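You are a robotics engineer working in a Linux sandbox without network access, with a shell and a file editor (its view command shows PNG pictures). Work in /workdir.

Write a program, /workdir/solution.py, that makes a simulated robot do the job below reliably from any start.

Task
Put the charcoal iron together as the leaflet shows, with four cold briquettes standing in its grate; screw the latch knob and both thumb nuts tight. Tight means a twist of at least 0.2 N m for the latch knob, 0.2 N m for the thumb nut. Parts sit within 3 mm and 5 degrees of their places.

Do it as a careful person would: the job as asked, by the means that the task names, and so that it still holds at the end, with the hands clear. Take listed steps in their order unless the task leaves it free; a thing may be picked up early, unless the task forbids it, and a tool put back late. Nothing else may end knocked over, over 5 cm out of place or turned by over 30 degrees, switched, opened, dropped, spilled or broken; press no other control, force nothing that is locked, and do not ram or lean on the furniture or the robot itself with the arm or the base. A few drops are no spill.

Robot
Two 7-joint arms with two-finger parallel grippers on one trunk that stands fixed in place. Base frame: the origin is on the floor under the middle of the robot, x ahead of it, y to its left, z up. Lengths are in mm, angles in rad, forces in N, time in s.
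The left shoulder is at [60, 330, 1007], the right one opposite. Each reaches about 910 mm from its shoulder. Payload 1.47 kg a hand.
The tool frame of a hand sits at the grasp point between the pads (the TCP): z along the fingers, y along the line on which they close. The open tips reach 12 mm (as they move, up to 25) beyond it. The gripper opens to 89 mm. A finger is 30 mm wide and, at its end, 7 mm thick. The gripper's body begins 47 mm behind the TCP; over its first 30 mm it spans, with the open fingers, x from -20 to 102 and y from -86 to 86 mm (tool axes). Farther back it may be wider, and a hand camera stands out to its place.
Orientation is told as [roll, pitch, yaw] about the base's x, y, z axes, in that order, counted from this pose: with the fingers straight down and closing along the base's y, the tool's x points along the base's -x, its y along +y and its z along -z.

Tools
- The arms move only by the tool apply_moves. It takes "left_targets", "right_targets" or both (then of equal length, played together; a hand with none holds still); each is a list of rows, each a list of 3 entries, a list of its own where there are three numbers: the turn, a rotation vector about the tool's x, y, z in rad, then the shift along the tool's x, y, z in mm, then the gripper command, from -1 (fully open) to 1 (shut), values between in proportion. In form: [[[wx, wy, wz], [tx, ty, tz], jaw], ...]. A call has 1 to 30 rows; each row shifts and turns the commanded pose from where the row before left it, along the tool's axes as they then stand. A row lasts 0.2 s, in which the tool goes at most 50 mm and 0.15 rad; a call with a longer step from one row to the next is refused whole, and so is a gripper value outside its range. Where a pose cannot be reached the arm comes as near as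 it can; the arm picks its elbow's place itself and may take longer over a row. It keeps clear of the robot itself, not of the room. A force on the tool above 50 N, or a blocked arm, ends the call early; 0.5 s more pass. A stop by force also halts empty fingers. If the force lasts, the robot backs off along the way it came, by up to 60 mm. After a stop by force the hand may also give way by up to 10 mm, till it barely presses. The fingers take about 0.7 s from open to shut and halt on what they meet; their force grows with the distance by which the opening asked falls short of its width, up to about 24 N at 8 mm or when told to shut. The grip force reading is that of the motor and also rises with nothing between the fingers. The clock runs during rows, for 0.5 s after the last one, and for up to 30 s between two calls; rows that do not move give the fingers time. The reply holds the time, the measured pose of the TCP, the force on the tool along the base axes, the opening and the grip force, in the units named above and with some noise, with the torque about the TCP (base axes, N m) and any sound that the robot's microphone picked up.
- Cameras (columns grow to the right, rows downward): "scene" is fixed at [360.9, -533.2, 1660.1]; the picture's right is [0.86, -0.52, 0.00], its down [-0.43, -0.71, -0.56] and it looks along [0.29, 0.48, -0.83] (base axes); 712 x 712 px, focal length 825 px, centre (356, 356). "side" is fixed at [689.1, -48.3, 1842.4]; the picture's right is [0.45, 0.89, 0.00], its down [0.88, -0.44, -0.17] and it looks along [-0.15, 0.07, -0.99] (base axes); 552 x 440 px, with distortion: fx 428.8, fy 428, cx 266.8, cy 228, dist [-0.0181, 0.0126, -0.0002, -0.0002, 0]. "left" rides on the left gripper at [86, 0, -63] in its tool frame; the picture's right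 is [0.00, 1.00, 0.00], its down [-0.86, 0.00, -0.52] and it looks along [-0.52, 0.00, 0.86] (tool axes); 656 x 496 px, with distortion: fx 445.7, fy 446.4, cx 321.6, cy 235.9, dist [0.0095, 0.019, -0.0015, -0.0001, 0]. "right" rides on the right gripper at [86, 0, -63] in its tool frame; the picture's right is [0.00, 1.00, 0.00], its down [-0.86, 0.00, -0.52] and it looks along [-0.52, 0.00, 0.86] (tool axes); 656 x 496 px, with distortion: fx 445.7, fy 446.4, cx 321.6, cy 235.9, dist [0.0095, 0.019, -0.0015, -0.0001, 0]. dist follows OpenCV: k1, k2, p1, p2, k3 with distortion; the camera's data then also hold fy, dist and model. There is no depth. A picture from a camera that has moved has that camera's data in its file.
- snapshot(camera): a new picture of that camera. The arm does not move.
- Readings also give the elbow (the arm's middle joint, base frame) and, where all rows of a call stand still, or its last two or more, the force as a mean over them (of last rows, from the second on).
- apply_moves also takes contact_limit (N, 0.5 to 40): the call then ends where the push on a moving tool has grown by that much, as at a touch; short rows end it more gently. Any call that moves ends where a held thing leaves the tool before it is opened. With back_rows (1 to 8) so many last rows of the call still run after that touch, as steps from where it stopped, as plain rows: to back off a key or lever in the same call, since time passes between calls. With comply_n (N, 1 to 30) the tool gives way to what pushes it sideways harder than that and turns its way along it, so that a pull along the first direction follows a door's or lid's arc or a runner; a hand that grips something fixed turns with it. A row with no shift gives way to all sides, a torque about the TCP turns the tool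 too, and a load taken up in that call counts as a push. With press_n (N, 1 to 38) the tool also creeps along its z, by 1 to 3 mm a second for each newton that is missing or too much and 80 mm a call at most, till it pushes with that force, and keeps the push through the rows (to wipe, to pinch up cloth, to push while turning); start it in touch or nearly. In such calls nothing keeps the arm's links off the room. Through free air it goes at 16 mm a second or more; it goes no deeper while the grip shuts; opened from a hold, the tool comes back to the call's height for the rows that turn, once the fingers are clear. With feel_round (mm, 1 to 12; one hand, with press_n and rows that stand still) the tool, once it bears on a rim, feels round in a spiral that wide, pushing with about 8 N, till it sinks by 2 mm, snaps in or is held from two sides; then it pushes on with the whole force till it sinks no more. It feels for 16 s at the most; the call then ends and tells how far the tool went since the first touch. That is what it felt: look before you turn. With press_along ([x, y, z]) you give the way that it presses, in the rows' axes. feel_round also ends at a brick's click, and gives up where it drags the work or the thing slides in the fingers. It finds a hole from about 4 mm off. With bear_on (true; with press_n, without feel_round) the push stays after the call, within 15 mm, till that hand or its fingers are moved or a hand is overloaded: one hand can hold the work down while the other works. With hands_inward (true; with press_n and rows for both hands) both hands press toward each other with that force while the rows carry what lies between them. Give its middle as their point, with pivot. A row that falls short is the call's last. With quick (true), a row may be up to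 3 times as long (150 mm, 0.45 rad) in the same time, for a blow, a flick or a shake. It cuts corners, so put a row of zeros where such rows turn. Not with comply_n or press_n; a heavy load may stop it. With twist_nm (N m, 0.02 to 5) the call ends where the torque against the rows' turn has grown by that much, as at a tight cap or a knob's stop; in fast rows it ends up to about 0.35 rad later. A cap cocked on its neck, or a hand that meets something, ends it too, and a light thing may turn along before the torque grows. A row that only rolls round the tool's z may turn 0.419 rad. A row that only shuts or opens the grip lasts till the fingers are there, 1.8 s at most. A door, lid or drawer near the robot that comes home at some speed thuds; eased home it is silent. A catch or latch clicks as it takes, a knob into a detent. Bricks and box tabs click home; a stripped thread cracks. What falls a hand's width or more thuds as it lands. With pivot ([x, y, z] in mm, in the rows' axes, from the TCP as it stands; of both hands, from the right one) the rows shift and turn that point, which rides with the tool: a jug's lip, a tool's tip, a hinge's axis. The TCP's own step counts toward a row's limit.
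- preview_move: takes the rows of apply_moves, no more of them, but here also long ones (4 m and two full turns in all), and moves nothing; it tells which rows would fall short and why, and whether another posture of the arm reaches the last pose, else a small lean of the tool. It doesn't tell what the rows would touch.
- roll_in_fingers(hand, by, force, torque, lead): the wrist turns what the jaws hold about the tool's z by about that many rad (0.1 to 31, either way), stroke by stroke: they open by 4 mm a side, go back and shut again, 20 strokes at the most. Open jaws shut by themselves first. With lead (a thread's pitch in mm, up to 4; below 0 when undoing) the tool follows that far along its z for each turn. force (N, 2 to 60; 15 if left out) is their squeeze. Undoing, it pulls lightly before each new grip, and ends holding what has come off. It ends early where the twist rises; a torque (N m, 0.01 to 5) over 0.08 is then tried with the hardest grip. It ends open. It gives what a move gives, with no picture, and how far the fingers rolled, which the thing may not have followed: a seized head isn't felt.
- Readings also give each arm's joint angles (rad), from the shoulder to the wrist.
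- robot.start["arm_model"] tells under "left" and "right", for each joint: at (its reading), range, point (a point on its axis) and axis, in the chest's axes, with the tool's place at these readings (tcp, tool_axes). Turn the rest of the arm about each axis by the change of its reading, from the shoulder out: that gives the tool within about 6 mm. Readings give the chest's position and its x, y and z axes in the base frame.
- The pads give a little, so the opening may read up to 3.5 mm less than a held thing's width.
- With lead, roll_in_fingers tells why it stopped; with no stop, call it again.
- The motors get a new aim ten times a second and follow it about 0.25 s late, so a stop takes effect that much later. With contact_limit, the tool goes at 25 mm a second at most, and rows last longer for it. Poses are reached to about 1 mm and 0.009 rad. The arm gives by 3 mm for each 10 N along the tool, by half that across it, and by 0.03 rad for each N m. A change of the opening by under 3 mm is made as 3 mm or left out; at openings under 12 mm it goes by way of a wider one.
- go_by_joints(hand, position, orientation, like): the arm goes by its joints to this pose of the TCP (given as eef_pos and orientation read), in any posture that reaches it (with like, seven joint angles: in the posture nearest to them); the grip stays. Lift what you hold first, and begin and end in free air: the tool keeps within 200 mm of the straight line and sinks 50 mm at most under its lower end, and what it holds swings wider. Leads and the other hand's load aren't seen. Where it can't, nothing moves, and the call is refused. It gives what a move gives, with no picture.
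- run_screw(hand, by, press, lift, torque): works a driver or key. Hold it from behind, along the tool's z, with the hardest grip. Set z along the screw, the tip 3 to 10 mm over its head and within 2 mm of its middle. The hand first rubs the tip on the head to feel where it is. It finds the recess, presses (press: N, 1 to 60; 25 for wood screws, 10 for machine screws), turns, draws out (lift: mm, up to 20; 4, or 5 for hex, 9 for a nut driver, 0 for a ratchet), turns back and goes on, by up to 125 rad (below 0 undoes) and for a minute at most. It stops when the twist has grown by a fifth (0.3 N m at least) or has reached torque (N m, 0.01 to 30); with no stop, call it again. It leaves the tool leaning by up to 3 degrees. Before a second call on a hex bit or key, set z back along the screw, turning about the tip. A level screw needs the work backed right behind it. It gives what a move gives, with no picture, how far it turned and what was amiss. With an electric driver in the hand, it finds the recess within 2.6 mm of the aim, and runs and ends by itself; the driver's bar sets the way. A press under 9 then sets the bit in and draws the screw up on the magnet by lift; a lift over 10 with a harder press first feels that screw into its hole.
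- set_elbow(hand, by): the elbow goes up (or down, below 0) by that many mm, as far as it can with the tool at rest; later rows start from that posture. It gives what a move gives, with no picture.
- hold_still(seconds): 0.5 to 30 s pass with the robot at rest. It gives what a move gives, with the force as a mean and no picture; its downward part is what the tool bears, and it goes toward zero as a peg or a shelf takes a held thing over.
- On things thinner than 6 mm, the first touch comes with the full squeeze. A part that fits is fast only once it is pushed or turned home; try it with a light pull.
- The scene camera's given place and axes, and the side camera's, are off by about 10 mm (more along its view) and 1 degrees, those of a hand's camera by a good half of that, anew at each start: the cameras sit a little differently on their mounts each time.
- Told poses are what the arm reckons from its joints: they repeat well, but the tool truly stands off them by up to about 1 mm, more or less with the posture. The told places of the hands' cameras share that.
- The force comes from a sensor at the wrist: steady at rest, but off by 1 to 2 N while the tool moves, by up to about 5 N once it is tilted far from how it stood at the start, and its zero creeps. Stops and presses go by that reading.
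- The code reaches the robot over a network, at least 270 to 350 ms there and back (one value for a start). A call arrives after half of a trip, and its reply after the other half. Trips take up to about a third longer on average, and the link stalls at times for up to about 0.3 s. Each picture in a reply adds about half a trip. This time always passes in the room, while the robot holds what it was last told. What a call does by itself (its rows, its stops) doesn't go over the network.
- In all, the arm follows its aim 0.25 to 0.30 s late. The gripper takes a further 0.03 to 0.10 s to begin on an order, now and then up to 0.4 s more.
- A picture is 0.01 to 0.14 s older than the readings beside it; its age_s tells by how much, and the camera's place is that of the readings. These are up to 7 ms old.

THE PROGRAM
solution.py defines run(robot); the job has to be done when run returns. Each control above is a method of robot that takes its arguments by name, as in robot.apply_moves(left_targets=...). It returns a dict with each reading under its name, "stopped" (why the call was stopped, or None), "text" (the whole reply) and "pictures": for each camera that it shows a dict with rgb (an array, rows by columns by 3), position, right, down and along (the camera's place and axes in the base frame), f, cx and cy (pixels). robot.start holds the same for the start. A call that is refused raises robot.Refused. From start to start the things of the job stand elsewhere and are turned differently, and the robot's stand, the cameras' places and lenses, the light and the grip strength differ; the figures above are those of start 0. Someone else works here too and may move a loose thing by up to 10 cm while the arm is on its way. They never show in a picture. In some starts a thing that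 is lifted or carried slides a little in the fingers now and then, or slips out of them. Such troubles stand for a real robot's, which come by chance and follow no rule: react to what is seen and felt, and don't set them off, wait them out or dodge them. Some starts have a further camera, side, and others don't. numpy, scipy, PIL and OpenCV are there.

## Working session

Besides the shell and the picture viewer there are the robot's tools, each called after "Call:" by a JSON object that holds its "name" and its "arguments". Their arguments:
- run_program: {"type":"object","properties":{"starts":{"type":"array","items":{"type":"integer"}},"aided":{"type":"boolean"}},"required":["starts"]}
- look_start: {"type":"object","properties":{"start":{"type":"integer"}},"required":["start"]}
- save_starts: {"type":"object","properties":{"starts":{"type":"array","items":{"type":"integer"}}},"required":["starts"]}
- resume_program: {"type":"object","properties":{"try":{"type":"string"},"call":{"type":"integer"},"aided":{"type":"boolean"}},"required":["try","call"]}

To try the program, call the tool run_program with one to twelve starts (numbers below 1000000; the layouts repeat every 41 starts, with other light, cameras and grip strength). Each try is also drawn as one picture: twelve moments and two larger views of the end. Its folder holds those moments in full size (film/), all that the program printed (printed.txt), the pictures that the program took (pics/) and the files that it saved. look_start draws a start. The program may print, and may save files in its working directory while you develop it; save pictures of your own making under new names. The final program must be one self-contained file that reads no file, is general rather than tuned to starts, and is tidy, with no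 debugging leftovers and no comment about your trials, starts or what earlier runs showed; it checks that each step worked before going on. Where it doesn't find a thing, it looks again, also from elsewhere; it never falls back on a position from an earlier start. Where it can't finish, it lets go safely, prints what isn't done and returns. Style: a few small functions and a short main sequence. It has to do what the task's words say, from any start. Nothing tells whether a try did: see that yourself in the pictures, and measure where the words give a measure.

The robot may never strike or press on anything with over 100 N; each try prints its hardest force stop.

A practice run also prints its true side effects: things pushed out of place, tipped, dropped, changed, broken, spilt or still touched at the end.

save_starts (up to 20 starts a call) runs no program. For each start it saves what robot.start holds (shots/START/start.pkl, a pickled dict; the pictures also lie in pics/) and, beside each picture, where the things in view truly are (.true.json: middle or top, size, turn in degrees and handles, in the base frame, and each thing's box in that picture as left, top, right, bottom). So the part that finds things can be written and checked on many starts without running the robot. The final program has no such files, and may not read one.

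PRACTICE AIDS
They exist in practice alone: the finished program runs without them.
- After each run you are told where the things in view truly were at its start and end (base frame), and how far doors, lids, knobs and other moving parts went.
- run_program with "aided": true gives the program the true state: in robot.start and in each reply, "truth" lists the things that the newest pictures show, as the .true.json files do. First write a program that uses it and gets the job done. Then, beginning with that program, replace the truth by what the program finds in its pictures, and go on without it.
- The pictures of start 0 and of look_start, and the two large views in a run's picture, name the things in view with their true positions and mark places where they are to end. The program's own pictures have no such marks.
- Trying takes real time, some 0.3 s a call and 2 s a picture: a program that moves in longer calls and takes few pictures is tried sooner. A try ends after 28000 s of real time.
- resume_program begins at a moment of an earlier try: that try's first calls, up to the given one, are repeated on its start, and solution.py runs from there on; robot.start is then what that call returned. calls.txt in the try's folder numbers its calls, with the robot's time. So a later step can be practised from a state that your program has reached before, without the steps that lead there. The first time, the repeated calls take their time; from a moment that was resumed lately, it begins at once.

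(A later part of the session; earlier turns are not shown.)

Call:
{"name": "run_program", "arguments": {"starts": [4,11,3,6,8,10,12,14,15,16], "aided": true}}

```text
start 4: the program ran to its end; ended at 1769 s after 783 calls; force stops 0; side effects: none; picture: runs/027_start4/film.png
truly, at the start (base frame, mm): fire grate middle [539.0, 432.0, 775.0], turned -167.0 degrees; charcoal briquette middle [688.0, 471.0, 772.0], turned 39.0 degrees; charcoal briquette middle [622.0, 265.0, 772.0], turned 147.0 degrees; charcoal briquette middle [428.0, 65.0, 760.0], turned -3.0 degrees; charcoal briquette middle [718.0, 387.0, 772.0], turned 72.0 degrees; iron lid middle [535.0, -245.0, 801.0], turned -90.0 degrees; heat shield middle [655.0, -240.0, 762.0], turned -90.0 degrees; handle pillar middle [413.0, 199.0, 750.0], turned -100.0 degrees; handle pillar middle [518.0, 302.0, 774.0], turned -40.0 degrees; wooden handle middle [730.0, -240.0, 763.0], turned -90.0 degrees; latch knob middle [460.0, 166.0, 766.0], turned 95.0 degrees; thumb nut middle [780.0, 41.0, 750.0], turned -103.0 degrees; thumb nut middle [711.0, -107.0, 759.0], turned -8.0 degrees; iron parts board middle [610.0, 50.0, 752.0], turned -90.0 degrees; charcoal iron middle [615.0, 52.0, 794.0], turned -90.0 degrees
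truly, at the end (base frame, mm): fire grate middle [614.0, 69.0, 787.0], turned -90.0 degrees; charcoal briquette middle [615.0, 107.0, 792.0], turned 53.0 degrees; charcoal briquette middle [615.0, 0.0, 792.0], turned -123.0 degrees; charcoal briquette middle [615.0, 143.0, 792.0], turned -124.0 degrees; charcoal briquette middle [614.0, 36.0, 792.0], turned 43.0 degrees; iron lid middle [615.0, 50.0, 871.0], turned -90.0 degrees; heat shield middle [616.0, 81.0, 839.0], turned 90.0 degrees; handle pillar middle [615.0, 16.0, 863.0], turned -135.0 degrees; handle pillar middle [615.0, 146.0, 863.0], turned -178.0 degrees; wooden handle middle [615.0, 81.0, 897.0], turned 90.0 degrees; latch knob middle [614.0, -38.0, 843.0], turned 154.0 degrees; thumb nut middle [615.0, 16.0, 915.0], turned -153.0 degrees; thumb nut middle [615.0, 146.0, 915.0], turned 16.0 degrees
The iron is put together.
calls 783 robot 1769s real 3671s

start 11: the program ran to its end; ended at 2157 s after 1133 calls; force stops 0; side effects: none; picture: runs/027_start11/film.png
truly, at the start (base frame, mm): fire grate middle [433.0, 291.0, 775.0], turned -74.0 degrees; charcoal briquette middle [616.0, 270.0, 772.0], turned -9.0 degrees; charcoal briquette middle [544.0, 123.0, 772.0], turned -170.0 degrees; charcoal briquette middle [558.0, 402.0, 760.0], turned 162.0 degrees; charcoal briquette middle [620.0, 112.0, 772.0], turned 96.0 degrees; iron lid middle [435.0, -345.0, 801.0], turned -90.0 degrees; heat shield middle [555.0, -340.0, 762.0], turned -90.0 degrees; handle pillar middle [419.0, -44.0, 774.0], turned 100.0 degrees; handle pillar middle [335.0, -292.0, 762.0], turned -142.0 degrees; wooden handle middle [645.0, -310.0, 763.0], turned -104.0 degrees; latch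 knob middle [412.0, 2.0, 766.0], turned -64.0 degrees; thumb nut middle [342.0, -152.0, 753.0], turned -99.0 degrees; thumb nut middle [653.0, -53.0, 759.0], turned -40.0 degrees; charcoal iron middle [515.0, -48.0, 794.0], turned -90.0 degrees; iron parts board middle [510.0, -50.0, 752.0], turned -90.0 degrees
truly, at the end (base frame, mm): fire grate middle [514.0, -30.0, 787.0], turned -90.0 degrees; charcoal briquette middle [514.0, -99.0, 792.0], turned 82.0 degrees; charcoal briquette middle [515.0, -63.0, 792.0], turned -73.0 degrees; charcoal briquette middle [515.0, 46.0, 792.0], turned -3.0 degrees; charcoal briquette middle [515.0, 9.0, 792.0], turned -37.0 degrees; iron lid middle [514.0, -49.0, 871.0], turned -90.0 degrees; heat shield middle [515.0, -19.0, 839.0], turned 90.0 degrees; handle pillar middle [515.0, -84.0, 863.0], turned -139.0 degrees; handle pillar middle [515.0, 46.0, 863.0], turned 12.0 degrees; wooden handle middle [515.0, -20.0, 897.0], turned -90.0 degrees; latch knob middle [515.0, -138.0, 843.0], turned 5.0 degrees; thumb nut middle [342.0, -152.0, 753.0], turned -99.0 degrees; thumb nut middle [514.0, 46.0, 915.0], turned -48.0 degrees
Setback: the briquette is not where it was.
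Setback: the knob has moved.
Setback: the fingers met something above the knob.
Setback: the fingers met something above the knob.
Setback: the left arm cannot reach its aim.
Setback: the left arm cannot reach its aim.
Setback: the left arm cannot reach its aim.
Setback: the left arm cannot reach its aim.
Setback: the left arm cannot reach its aim.
Setback: the left arm cannot reach its aim.
Setback: the left arm cannot reach its aim.
Setback: the left arm cannot reach its aim.
Setback: the left arm cannot reach its aim.
Setback: the left arm cannot reach its aim.
Setback: the left arm cannot reach its aim.
Setback: the left arm cannot reach its aim.
Not done: nut.
calls 1133 robot 2157s real 3207s

start 3: the program ran to its end; ended at 1337 s after 648 calls; force stops 0; side effects: none; picture: runs/027_start3/film.png
truly, at the start (base frame, mm): fire grate middle [499.0, 352.0, 775.0], turned 62.0 degrees; charcoal briquette middle [735.0, 372.0, 772.0], turned 7.0 degrees; charcoal briquette middle [669.0, 355.0, 772.0], turned 61.0 degrees; charcoal briquette middle [508.0, 20.0, 772.0], turned -154.0 degrees; charcoal briquette middle [758.0, 123.0, 772.0], turned 144.0 degrees; iron lid middle [535.0, -295.0, 801.0], turned -90.0 degrees; heat shield middle [655.0, -290.0, 762.0], turned -90.0 degrees; handle pillar middle [431.0, 55.0, 762.0], turned -113.0 degrees; handle pillar middle [728.0, -36.0, 774.0], turned -112.0 degrees; wooden handle middle [749.0, -186.0, 763.0], turned 80.0 degrees; latch knob middle [630.0, -166.0, 766.0], turned 20.0 degrees; thumb nut middle [723.0, 60.0, 759.0], turned -77.0 degrees; thumb nut middle [434.0, -216.0, 747.0], turned -166.0 degrees; charcoal iron middle [615.0, 2.0, 794.0], turned -90.0 degrees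; iron parts board middle [610.0, 0.0, 752.0], turned -90.0 degrees
truly, at the end (base frame, mm): fire grate middle [615.0, 19.0, 787.0], turned -90.0 degrees; charcoal briquette middle [615.0, -15.0, 792.0], turned 26.0 degrees; charcoal briquette middle [615.0, 58.0, 792.0], turned 32.0 degrees; charcoal briquette middle [615.0, 94.0, 792.0], turned 86.0 degrees; charcoal briquette middle [615.0, -51.0, 792.0], turned 68.0 degrees; iron lid middle [615.0, 1.0, 871.0], turned -90.0 degrees; heat shield middle [615.0, 31.0, 839.0], turned -90.0 degrees; handle pillar middle [615.0, 96.0, 863.0], turned 114.0 degrees; handle pillar middle [615.0, -34.0, 863.0], turned -97.0 degrees; wooden handle middle [614.0, 31.0, 897.0], turned 90.0 degrees; latch knob middle [615.0, -88.0, 843.0], turned -37.0 degrees; thumb nut middle [615.0, -34.0, 915.0], turned -122.0 degrees; thumb nut middle [615.0, 96.0, 915.0], turned 88.0 degrees
The iron is put together.
calls 648 robot 1337s real 2473s

start 6: the program ran to its end; ended at 1411 s after 645 calls; force stops 0; side effects: none; picture: runs/027_start6/film.png
truly, at the start (base frame, mm): fire grate middle [424.0, 161.0, 775.0], turned -83.0 degrees; charcoal briquette middle [594.0, 81.0, 772.0], turned 103.0 degrees; charcoal briquette middle [759.0, 166.0, 754.0], turned -88.0 degrees; charcoal briquette middle [683.0, 53.0, 772.0], turned 85.0 degrees; charcoal briquette middle [671.0, 313.0, 760.0], turned -62.0 degrees; iron lid middle [485.0, -445.0, 801.0], turned -90.0 degrees; heat shield middle [605.0, -440.0, 762.0], turned -90.0 degrees; handle pillar middle [580.0, 169.0, 774.0], turned 73.0 degrees; handle pillar middle [709.0, -171.0, 774.0], turned -57.0 degrees; wooden handle middle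 [680.0, -440.0, 763.0], turned -90.0 degrees; latch knob middle [676.0, -273.0, 766.0], turned 104.0 degrees; thumb nut middle [390.0, 29.0, 750.0], turned -35.0 degrees; thumb nut middle [696.0, -77.0, 759.0], turned 129.0 degrees; charcoal iron middle [565.0, -148.0, 794.0], turned -90.0 degrees; iron parts board middle [560.0, -150.0, 752.0], turned -90.0 degrees
truly, at the end (base frame, mm): fire grate middle [563.0, -131.0, 787.0], turned -90.0 degrees; charcoal briquette middle [563.0, -58.0, 792.0], turned 90.0 degrees; charcoal briquette middle [563.0, -202.0, 792.0], turned -45.0 degrees; charcoal briquette middle [564.0, -94.0, 792.0], turned 131.0 degrees; charcoal briquette middle [563.0, -164.0, 792.0], turned -139.0 degrees; iron lid middle [564.0, -150.0, 871.0], turned -90.0 degrees; heat shield middle [565.0, -119.0, 839.0], turned -90.0 degrees; handle pillar middle [564.0, -55.0, 863.0], turned 58.0 degrees; handle pillar middle [564.0, -184.0, 863.0], turned -60.0 degrees; wooden handle middle [563.0, -120.0, 897.0], turned 90.0 degrees; latch knob middle [564.0, -238.0, 843.0], turned -67.0 degrees; thumb nut middle [564.0, -184.0, 915.0], turned -17.0 degrees; thumb nut middle [564.0, -54.0, 915.0], turned 120.0 degrees
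The iron is put together.
calls 645 robot 1411s real 2773s

start 8: the program ran to its end; ended at 1460 s after 666 calls; force stops 0; side effects: none; picture: runs/027_start8/film.png
truly, at the start (base frame, mm): fire grate middle [546.0, 406.0, 775.0], turned 104.0 degrees; charcoal briquette middle [652.0, 201.0, 772.0], turned 34.0 degrees; charcoal briquette middle [742.0, 161.0, 772.0], turned -100.0 degrees; charcoal briquette middle [463.0, 30.0, 772.0], turned -38.0 degrees; charcoal briquette middle [506.0, 269.0, 772.0], turned 125.0 degrees; iron lid middle [535.0, -295.0, 801.0], turned -90.0 degrees; heat shield middle [655.0, -290.0, 762.0], turned -90.0 degrees; handle pillar middle [516.0, 187.0, 774.0], turned 34.0 degrees; handle pillar middle [747.0, 248.0, 774.0], turned -97.0 degrees; wooden handle middle [730.0, -290.0, 763.0], turned -90.0 degrees; latch knob middle [415.0, -221.0, 754.0], turned 45.0 degrees; thumb nut middle [561.0, 198.0, 759.0], turned -109.0 degrees; thumb nut middle [765.0, 88.0, 759.0], turned -23.0 degrees; charcoal iron middle [615.0, 2.0, 794.0], turned -90.0 degrees; iron parts board middle [610.0, 0.0, 752.0], turned -90.0 degrees
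truly, at the end (base frame, mm): fire grate middle [615.0, 19.0, 787.0], turned -90.0 degrees; charcoal briquette middle [615.0, 94.0, 792.0], turned 136.0 degrees; charcoal briquette middle [616.0, -50.0, 792.0], turned -175.0 degrees; charcoal briquette middle [616.0, -15.0, 792.0], turned 59.0 degrees; iron lid middle [614.0, 1.0, 871.0], turned -90.0 degrees; heat shield middle [615.0, 31.0, 839.0], turned 90.0 degrees; handle pillar middle [615.0, 96.0, 863.0], turned -132.0 degrees; handle pillar middle [614.0, -34.0, 863.0], turned 13.0 degrees; wooden handle middle [615.0, 31.0, 897.0], turned -90.0 degrees; latch knob middle [615.0, -88.0, 843.0], turned -46.0 degrees; thumb nut middle [614.0, 96.0, 915.0], turned -109.0 degrees; thumb nut middle [614.0, -34.0, 915.0], turned -56.0 degrees
Setback: the briquette is not where it was.
The iron is put together.
calls 666 robot 1460s real 2745s

start 10: the program ran to its end; ended at 2050 s after 1019 calls; force stops 1, the hardest at 50 N; side effects: none; picture: runs/027_start10/film.png
truly, at the start (base frame, mm): fire grate middle [416.0, 382.0, 775.0], turned -141.0 degrees; charcoal briquette middle [651.0, 260.0, 772.0], turned 3.0 degrees; charcoal briquette middle [454.0, 209.0, 772.0], turned -84.0 degrees; charcoal briquette middle [364.0, 130.0, 772.0], turned -56.0 degrees; charcoal briquette middle [668.0, 66.0, 772.0], turned -148.0 degrees; iron lid middle [435.0, -245.0, 801.0], turned -90.0 degrees; heat shield middle [555.0, -240.0, 762.0], turned -90.0 degrees; handle pillar middle [656.0, 340.0, 774.0], turned 161.0 degrees; handle pillar middle [610.0, -123.0, 774.0], turned 27.0 degrees; wooden handle middle [630.0, -240.0, 763.0], turned -90.0 degrees; latch knob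 middle [317.0, -182.0, 754.0], turned 160.0 degrees; thumb nut middle [640.0, 161.0, 759.0], turned 165.0 degrees; thumb nut middle [695.0, -99.0, 747.0], turned -87.0 degrees; charcoal iron middle [515.0, 52.0, 794.0], turned -90.0 degrees; iron parts board middle [510.0, 50.0, 752.0], turned -90.0 degrees
truly, at the end (base frame, mm): fire grate middle [513.0, 70.0, 787.0], turned -90.0 degrees; charcoal briquette middle [514.0, 108.0, 792.0], turned -16.0 degrees; charcoal briquette middle [512.0, 1.0, 792.0], turned -141.0 degrees; charcoal briquette middle [513.0, 144.0, 792.0], turned 180.0 degrees; charcoal briquette middle [514.0, 35.0, 792.0], turned 30.0 degrees; iron lid middle [514.0, 51.0, 871.0], turned -90.0 degrees; heat shield middle [515.0, 81.0, 839.0], turned 90.0 degrees; handle pillar middle [515.0, 146.0, 863.0], turned 145.0 degrees; handle pillar middle [514.0, 16.0, 863.0], turned -44.0 degrees; wooden handle middle [514.0, 82.0, 897.0], turned 89.0 degrees; latch knob middle [514.0, -38.0, 843.0], turned -39.0 degrees; thumb nut middle [515.0, 146.0, 915.0], turned 135.0 degrees; thumb nut middle [514.0, 16.0, 915.0], turned 119.0 degrees
Setback: the shield slipped out.
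Setback: the shield is not rightly between the fingers.
Setback: the shield is not rightly between the fingers.
Setback: the shield is not rightly between the fingers.
Setback: the shield is not rightly between the fingers.
Setback: the shield is not where it was.
Setback: the shield is not rightly between the fingers.
Setback: the shield is not rightly between the fingers.
Setback: the shield is not where it was.
The iron is put together.
calls 1019 robot 2049s real 3204s

start 12: the program ran to its end; ended at 1440 s after 654 calls; force stops 0; side effects: none; picture: runs/027_start12/film.png
truly, at the start (base frame, mm): fire grate middle [404.0, 150.0, 775.0], turned -83.0 degrees; charcoal briquette middle [625.0, 220.0, 772.0], turned -21.0 degrees; charcoal briquette middle [633.0, 22.0, 772.0], turned 0.0 degrees; charcoal briquette middle [583.0, 346.0, 760.0], turned -94.0 degrees; charcoal briquette middle [669.0, -73.0, 772.0], turned 54.0 degrees; iron lid middle [435.0, -395.0, 801.0], turned -90.0 degrees; heat shield middle [555.0, -390.0, 762.0], turned -90.0 degrees; handle pillar middle [359.0, -177.0, 774.0], turned -18.0 degrees; handle pillar middle [515.0, 212.0, 774.0], turned -85.0 degrees; wooden handle middle [619.0, -361.0, 763.0], turned 83.0 degrees; latch knob middle [418.0, -152.0, 766.0], turned 116.0 degrees; thumb nut middle [340.0, -54.0, 750.0], turned 84.0 degrees; thumb nut middle [406.0, -86.0, 759.0], turned -73.0 degrees; charcoal iron middle [515.0, -98.0, 794.0], turned -90.0 degrees; iron parts board middle [510.0, -100.0, 752.0], turned -90.0 degrees
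truly, at the end (base frame, mm): fire grate middle [514.0, -80.0, 787.0], turned -90.0 degrees; charcoal briquette middle [514.0, -113.0, 792.0], turned 82.0 degrees; charcoal briquette middle [514.0, -41.0, 792.0], turned -119.0 degrees; charcoal briquette middle [514.0, -149.0, 792.0], turned -4.0 degrees; charcoal briquette middle [515.0, -6.0, 792.0], turned -170.0 degrees; iron lid middle [514.0, -99.0, 871.0], turned -90.0 degrees; heat shield middle [515.0, -68.0, 839.0], turned -90.0 degrees; handle pillar middle [515.0, -4.0, 863.0], turned -4.0 degrees; handle pillar middle [515.0, -133.0, 863.0], turned -25.0 degrees; wooden handle middle [515.0, -70.0, 897.0], turned 90.0 degrees; latch knob middle [515.0, -188.0, 843.0], turned 153.0 degrees; thumb nut middle [514.0, -134.0, 915.0], turned -25.0 degrees; thumb nut middle [515.0, -4.0, 915.0], turned 153.0 degrees
The iron is put together.
calls 654 robot 1439s real 2691s

start 14: the program ran to its end; ended at 1520 s after 714 calls; force stops 0; side effects: none; picture: runs/027_start14/film.png
truly, at the start (base frame, mm): fire grate middle [473.0, 162.0, 775.0], turned -171.0 degrees; charcoal briquette middle [714.0, 62.0, 772.0], turned -132.0 degrees; charcoal briquette middle [662.0, 296.0, 760.0], turned 94.0 degrees; charcoal briquette middle [370.0, -28.0, 754.0], turned -88.0 degrees; charcoal briquette middle [567.0, 313.0, 760.0], turned 54.0 degrees; iron lid middle [453.0, -503.0, 801.0], turned -113.0 degrees; heat shield middle [605.0, -440.0, 762.0], turned -90.0 degrees; handle pillar middle [522.0, 23.0, 774.0], turned -93.0 degrees; handle pillar middle [387.0, 46.0, 762.0], turned -75.0 degrees; wooden handle middle [688.0, -328.0, 763.0], turned 72.0 degrees;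 latch knob middle [667.0, -97.0, 766.0], turned 5.0 degrees; thumb nut middle [743.0, -160.0, 747.0], turned 102.0 degrees; thumb nut middle [402.0, -251.0, 759.0], turned -109.0 degrees; charcoal iron middle [565.0, -148.0, 794.0], turned -90.0 degrees; iron parts board middle [560.0, -150.0, 752.0], turned -90.0 degrees
truly, at the end (base frame, mm): fire grate middle [564.0, -131.0, 787.0], turned -90.0 degrees; charcoal briquette middle [564.0, -165.0, 792.0], turned 168.0 degrees; charcoal briquette middle [564.0, -93.0, 792.0], turned -56.0 degrees; charcoal briquette middle [563.0, -202.0, 792.0], turned 45.0 degrees; iron lid middle [564.0, -149.0, 871.0], turned -90.0 degrees; heat shield middle [565.0, -119.0, 839.0], turned 90.0 degrees; handle pillar middle [564.0, -184.0, 863.0], turned 25.0 degrees; handle pillar middle [565.0, -54.0, 863.0], turned 179.0 degrees; wooden handle middle [564.0, -120.0, 897.0], turned 90.0 degrees; latch knob middle [565.0, -238.0, 843.0], turned -53.0 degrees; thumb nut middle [564.0, -184.0, 915.0], turned 100.0 degrees; thumb nut middle [564.0, -54.0, 915.0], turned -117.0 degrees
The iron is put together.
calls 714 robot 1520s real 2846s

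start 15: the program ran to its end; ended at 1459 s after 669 calls; force stops 0; side effects: none; picture: runs/027_start15/film.png
truly, at the start (base frame, mm): fire grate middle [476.0, 318.0, 775.0], turned -112.0 degrees; charcoal briquette middle [652.0, 478.0, 772.0], turned -77.0 degrees; charcoal briquette middle [693.0, 249.0, 772.0], turned 54.0 degrees; charcoal briquette middle [715.0, 171.0, 772.0], turned 102.0 degrees; charcoal briquette middle [625.0, 297.0, 772.0], turned -85.0 degrees; iron lid middle [485.0, -245.0, 801.0], turned -90.0 degrees; heat shield middle [605.0, -240.0, 762.0], turned -90.0 degrees; handle pillar middle [656.0, 179.0, 774.0], turned -166.0 degrees; handle pillar middle [369.0, 69.0, 762.0], turned -36.0 degrees; wooden handle middle [701.0, 34.0, 763.0], turned -116.0 degrees; latch knob middle [649.0, -113.0, 766.0], turned 98.0 degrees; thumb nut middle [737.0, -80.0, 747.0], turned 33.0 degrees; thumb nut middle [366.0, -85.0, 747.0], turned 143.0 degrees; charcoal iron middle [565.0, 52.0, 794.0], turned -90.0 degrees; iron parts board middle [560.0, 50.0, 752.0], turned -90.0 degrees
truly, at the end (base frame, mm): fire grate middle [564.0, 70.0, 787.0], turned -90.0 degrees; charcoal briquette middle [564.0, 38.0, 792.0], turned -2.0 degrees; charcoal briquette middle [564.0, 110.0, 792.0], turned -94.0 degrees; charcoal briquette middle [565.0, 145.0, 792.0], turned -154.0 degrees; charcoal briquette middle [564.0, 2.0, 792.0], turned 5.0 degrees; iron lid middle [564.0, 52.0, 871.0], turned -90.0 degrees; heat shield middle [565.0, 82.0, 839.0], turned 90.0 degrees; handle pillar middle [564.0, 18.0, 863.0], turned 62.0 degrees; handle pillar middle [565.0, 148.0, 863.0], turned -35.0 degrees; wooden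 handle middle [565.0, 82.0, 897.0], turned -90.0 degrees; latch knob middle [565.0, -38.0, 843.0], turned 143.0 degrees; thumb nut middle [564.0, 18.0, 915.0], turned 46.0 degrees; thumb nut middle [565.0, 148.0, 915.0], turned 23.0 degrees
The iron is put together.
calls 669 robot 1459s real 2752s

start 16: the program ran to its end; ended at 1422 s after 657 calls; force stops 0; side effects: none; picture: runs/027_start16/film.png
truly, at the start (base frame, mm): fire grate middle [423.0, 219.0, 775.0], turned 84.0 degrees; charcoal briquette middle [481.0, 361.0, 772.0], turned 47.0 degrees; charcoal briquette middle [281.0, 134.0, 760.0], turned -43.0 degrees; charcoal briquette middle [652.0, 268.0, 754.0], turned 90.0 degrees; charcoal briquette middle [585.0, -58.0, 772.0], turned -119.0 degrees; iron lid middle [385.0, -345.0, 801.0], turned -90.0 degrees; heat shield middle [505.0, -340.0, 762.0], turned -90.0 degrees; handle pillar middle [285.0, -108.0, 762.0], turned -76.0 degrees; handle pillar middle [268.0, 183.0, 762.0], turned -103.0 degrees; wooden handle middle [580.0, -340.0, 763.0], turned -90.0 degrees; latch knob middle [320.0, -17.0, 766.0], turned 179.0 degrees; thumb nut middle [280.0, -217.0, 747.0], turned -38.0 degrees; thumb nut middle [593.0, -154.0, 759.0], turned 45.0 degrees; charcoal iron middle [465.0, -48.0, 794.0], turned -90.0 degrees; iron parts board middle [460.0, -50.0, 752.0], turned -90.0 degrees; iron leaflet middle [777.0, -40.0, 873.0], turned -87.0 degrees
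truly, at the end (base frame, mm): fire grate middle [463.0, -30.0, 787.0], turned -90.0 degrees; charcoal briquette middle [463.0, -63.0, 792.0], turned 1.0 degrees; charcoal briquette middle [463.0, 9.0, 792.0], turned -30.0 degrees; charcoal briquette middle [463.0, -99.0, 792.0], turned 164.0 degrees; charcoal briquette middle [463.0, 45.0, 792.0], turned 122.0 degrees; iron lid middle [464.0, -49.0, 871.0], turned -90.0 degrees; heat shield middle [465.0, -19.0, 839.0], turned -90.0 degrees; handle pillar middle [464.0, 47.0, 863.0], turned 60.0 degrees; handle pillar middle [465.0, -84.0, 863.0], turned 1.0 degrees; wooden handle middle [464.0, -19.0, 897.0], turned 90.0 degrees; latch knob middle [465.0, -138.0, 843.0], turned -36.0 degrees; thumb nut middle [464.0, -84.0, 915.0], turned -178.0 degrees; thumb nut middle [464.0, 46.0, 915.0], turned 61.0 degrees
The iron is put together.
calls 657 robot 1422s real 2511s
```

```bash
cd /workdir; grep -n "SETBACK\|> pick" runs/027_start11/log.txt | sed -n '7,24p' | cut -c1-130; n=$(grep "fingers met" runs/027_start11/log.txt | head -1 | sed 's/\[\([0-9]*\) .*/\1/'); dev/lg 027_start11 $((n-3)) $n 170; echo; n=$(grep "slipped out" runs/027_start10/log.txt | head -1 | sed 's/\[\([0-9]*\) .*/\1/'); dev/lg 027_start10 $((n-6)) $((n+32)) 170 | grep -v "snap\|go_by\|recover"
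```

```text
279:[241 430s] > pick briquette left cost3.3 at[615.7 270.1 771.6] lean0 grasp[-12.1   0.   42. ] tilt-15
319:[269 475s] > pick lid right cost2.7 at[ 434.7 -346.   801.1] lean0 grasp[-30.5   0.   31.7] tilt-0
362:[301 544s] > pick knob right cost17.9 at[411.9   1.9 765.6] lean90 grasp[-17.6   0.   43.4] tilt-30
370:[308 571s] ! SETBACK pick the knob has moved
383:[319 589s] > pick knob right cost24.7 at[415.4   3.  765.6] lean90 grasp[-17.6   0.   43.4] tilt-30
393:[328 615s] ! SETBACK pick the fingers met something above the knob
406:[339 633s] > pick knob right cost24.8 at[415.6   3.  765.5] lean90 grasp[-17.6   0.   43.4] tilt-30
416:[348 660s] ! SETBACK pick the fingers met something above the knob
496:[441 802s] > pick knob right cost24.8 at[415.5   3.1 765.5] lean90 grasp[-17.6   0.   43.4] tilt-30
612:[536 1059s] > pick shield right cost1.5 at[ 554.8 -340.1  762.9] lean0 grasp[-0.   0.  17.3] tilt-0
656:[568 1123s] > pick pillar left cost1.0 at[ 334.4 -292.1  762.3] lean0 grasp[-0.   0.  42.3] tilt-0
701:[601 1185s] > pick pillar left cost1.0 at[418.5 -44.  774.3] lean0 grasp[-0.   0.  42.3] tilt-0
742:[630 1240s] > pick handle right cost0.0 at[ 644.9 -310.1  763.1] lean0 grasp[-0.  0. 29.] tilt-0
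783:[659 1291s] > pick nut right cost1.1 at[653.1 -53.  758.8] lean0 grasp[-0.   0.  29.6] tilt-0
915:[768 1582s] > pick nut left cost5.1 at[ 342.3 -151.9  753.3] lean62 grasp[-7.   0.  29.6] tilt-0
918:[770 1588s] ! SETBACK pick the left arm cannot reach its aim
929:[779 1603s] > pick nut left cost5.1 at[ 342.3 -151.9  753.3] lean62 grasp[-7.   0.  29.6] tilt-0
931:[780 1607s] ! SETBACK pick the left arm cannot reach its aim
[326 609s] = refit knob q0.65 moved [ 0.2 0. -0. ] est[415.6 3. 765.5] lean90.0 err[-0.4 0. -0.5] tilt90
[327 611s] . r 1 p [405.7 25.4 854. ] w 34.8 F [-3.1 -0.6 2. ] Tz 0.4 G 0.0 
[328 615s] . r 15 cl6 p [405.7 25.7 784.9] w 34.8 F [-3.3 -0.8 2.4] Tz 0.43 G 0.0 STOP row 15 the force on the tool changed
[328 615s] ! SETBACK pick the fingers met something above the knob
[328 615s] > recover 

[380 791s] . r 2 p [ 554.6 -239.9 778.7] w 50.2 F [-0.8 -0.3 0. ] Tz 0.02 G 27.8 
[381 792s] . r 5 p [ 554.1 -240.2 829. ] w 50.2 F [-0.3 -0.1 -1.8] Tz 0.0 G 28.1 
[381 792s] > check_load 
[383 794s] < check_load slid[ 0.1 0.1 0.1 -0.1 0.4 0. ] q0.54 est[ 554.4 -240.1 812.5] lean0.3 err[ 0.4 -0.1 -0.5] tilt0 dyaw-0.1
[383 794s] > insert 
[383 794s] > carry 
[386 801s] ! SETBACK carry the shield slipped out
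[386 801s] ! SETBACK insert the shield slipped out
[387 803s] . r 5 p [ 524.1 33.8 1033.9] w 0.0 F [-0.2 -0.3 -0.2] Tz -0.01 G 21.0 
[387 803s] > search 
[388 805s] . r 2 p [ 524.3 34.1 1034.1] w 88.8 F [-0.3 -0.2 -0.1] Tz -0.01 G 0.1 
[391 808s] ? ELSEWHERE pillar [581.0, -171.0, 762.0] 90 10.0 57
[391 808s] ? ELSEWHERE handle [635.0, -254.0, 763.0] 0 -94.0 15
[401 826s] = candidates shield [(0.73, '[663.2 -32.9 754.2]', 0)]
[401 826s] > check_iron 
[408 836s] = refit lid q0.53 moved [-0.2 -0. 0.4] est[514. 50.5 871.1] lean0.1 err[ 0. -0.5 0.1] tilt0 dyaw-0.2
[408 836s] > pick shield left cost5.0 at[663.2 -32.9 754.2] lean0 grasp[-0. 0. 23.6] tilt-0
[410 842s] . l 2 p [ 300.1 480.4 1089.6] w 61.7 F [0.3 0.2 0. ] Tz 0.0 G 0.0 
[414 849s] = refit shield q0.73 moved [ 0.3 -0.5 -0. ] est[663.5 -33.5 754.2] lean0.1 err[-0.5 -0.5 1.2] tilt0 dyaw0.2
[415 852s] . l 1 p [663.5 -33.3 815.9] w 61.7 F [0.2 0.1 0.2] Tz 0.01 G 0.0 
[416 854s] . l 9 cl6 p [663.8 -33. 775.8] w 61.7 F [0.5 0.1 0.2] Tz 0.0 G 0.0 
[417 856s] . l 2 p [664.1 -33.2 779.3] w 0.0 F [ 0.4 0.6 -0.1] Tz 0.0 G 19.7 STOP row 1 the force on the tool passed its limit at 50 N (the readings are from after the st
[417 856s] ! SETBACK pick the shield is not rightly between the fingers
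[418 857s] . l 2 p [665. -33.6 780. ] w 10.9 F [0.7 0.3 0.5] Tz 0.01 G 0.0 
```

```bash
cd /workdir; ls dev dev/src runs | head -120; cat solution.py
```

```text
dev:
__pycache__
base.py
build.py
c1.py
d1.py
d2.py
d3.py
d4.py
d5.py
d6.py
data.py
ex.py
fix0.pkl
h1.py
h2.py
h3.py
h4.py
h5.py
h6.py
k1.py
kin.py
lg
lo.py
load0.py
mc.py
mont.py
o0.py
o0b.py
o1.py
o2.py
p1.py
par.py
par0.pkl
q.py
qs.py
rep.py
s1.py
s2.py
sol.py
sol_020.py
sol_026.py
sol_027.py
src
t1.py
truth.py
tune.py
tune2.py
tv.py
tw.py
vis0.py
wrap.py

dev/src:
1_geometry.py
2_models.py
3_vision.py
4_finding.py
5_arm.py
6_planning.py
7_bench.py
8_steps.py

runs:
003_start0
004_start0
005_start0
006_start0
007_start0
008_start0
009_start0
010_start0
011_start0
012_start0
013_start0
014_start0
015_start0
016_start0
017_start4
017_start5
018_start1
018_start13
018_start17
018_start19
018_start2
018_start21
018_start26
018_start30
018_start7
018_start9
019_start2
019_start5
020_start0
020_start13
020_start5
020_start7
021_start1
021_start19
021_start21
021_start26
021_start30
021_start4
021_start7
021_start9
022_start4
023_start4
024_start4
025_start4
026_start11
026_start17
026_start19
026_start2
026_start21
026_start26
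026_start27
026_start4
027_start10
027_start11
027_start12
027_start14
import sys
sys.path.insert(0, '/workdir/dev')
import wrap
def run(robot):
    wrap.main(robot)
```

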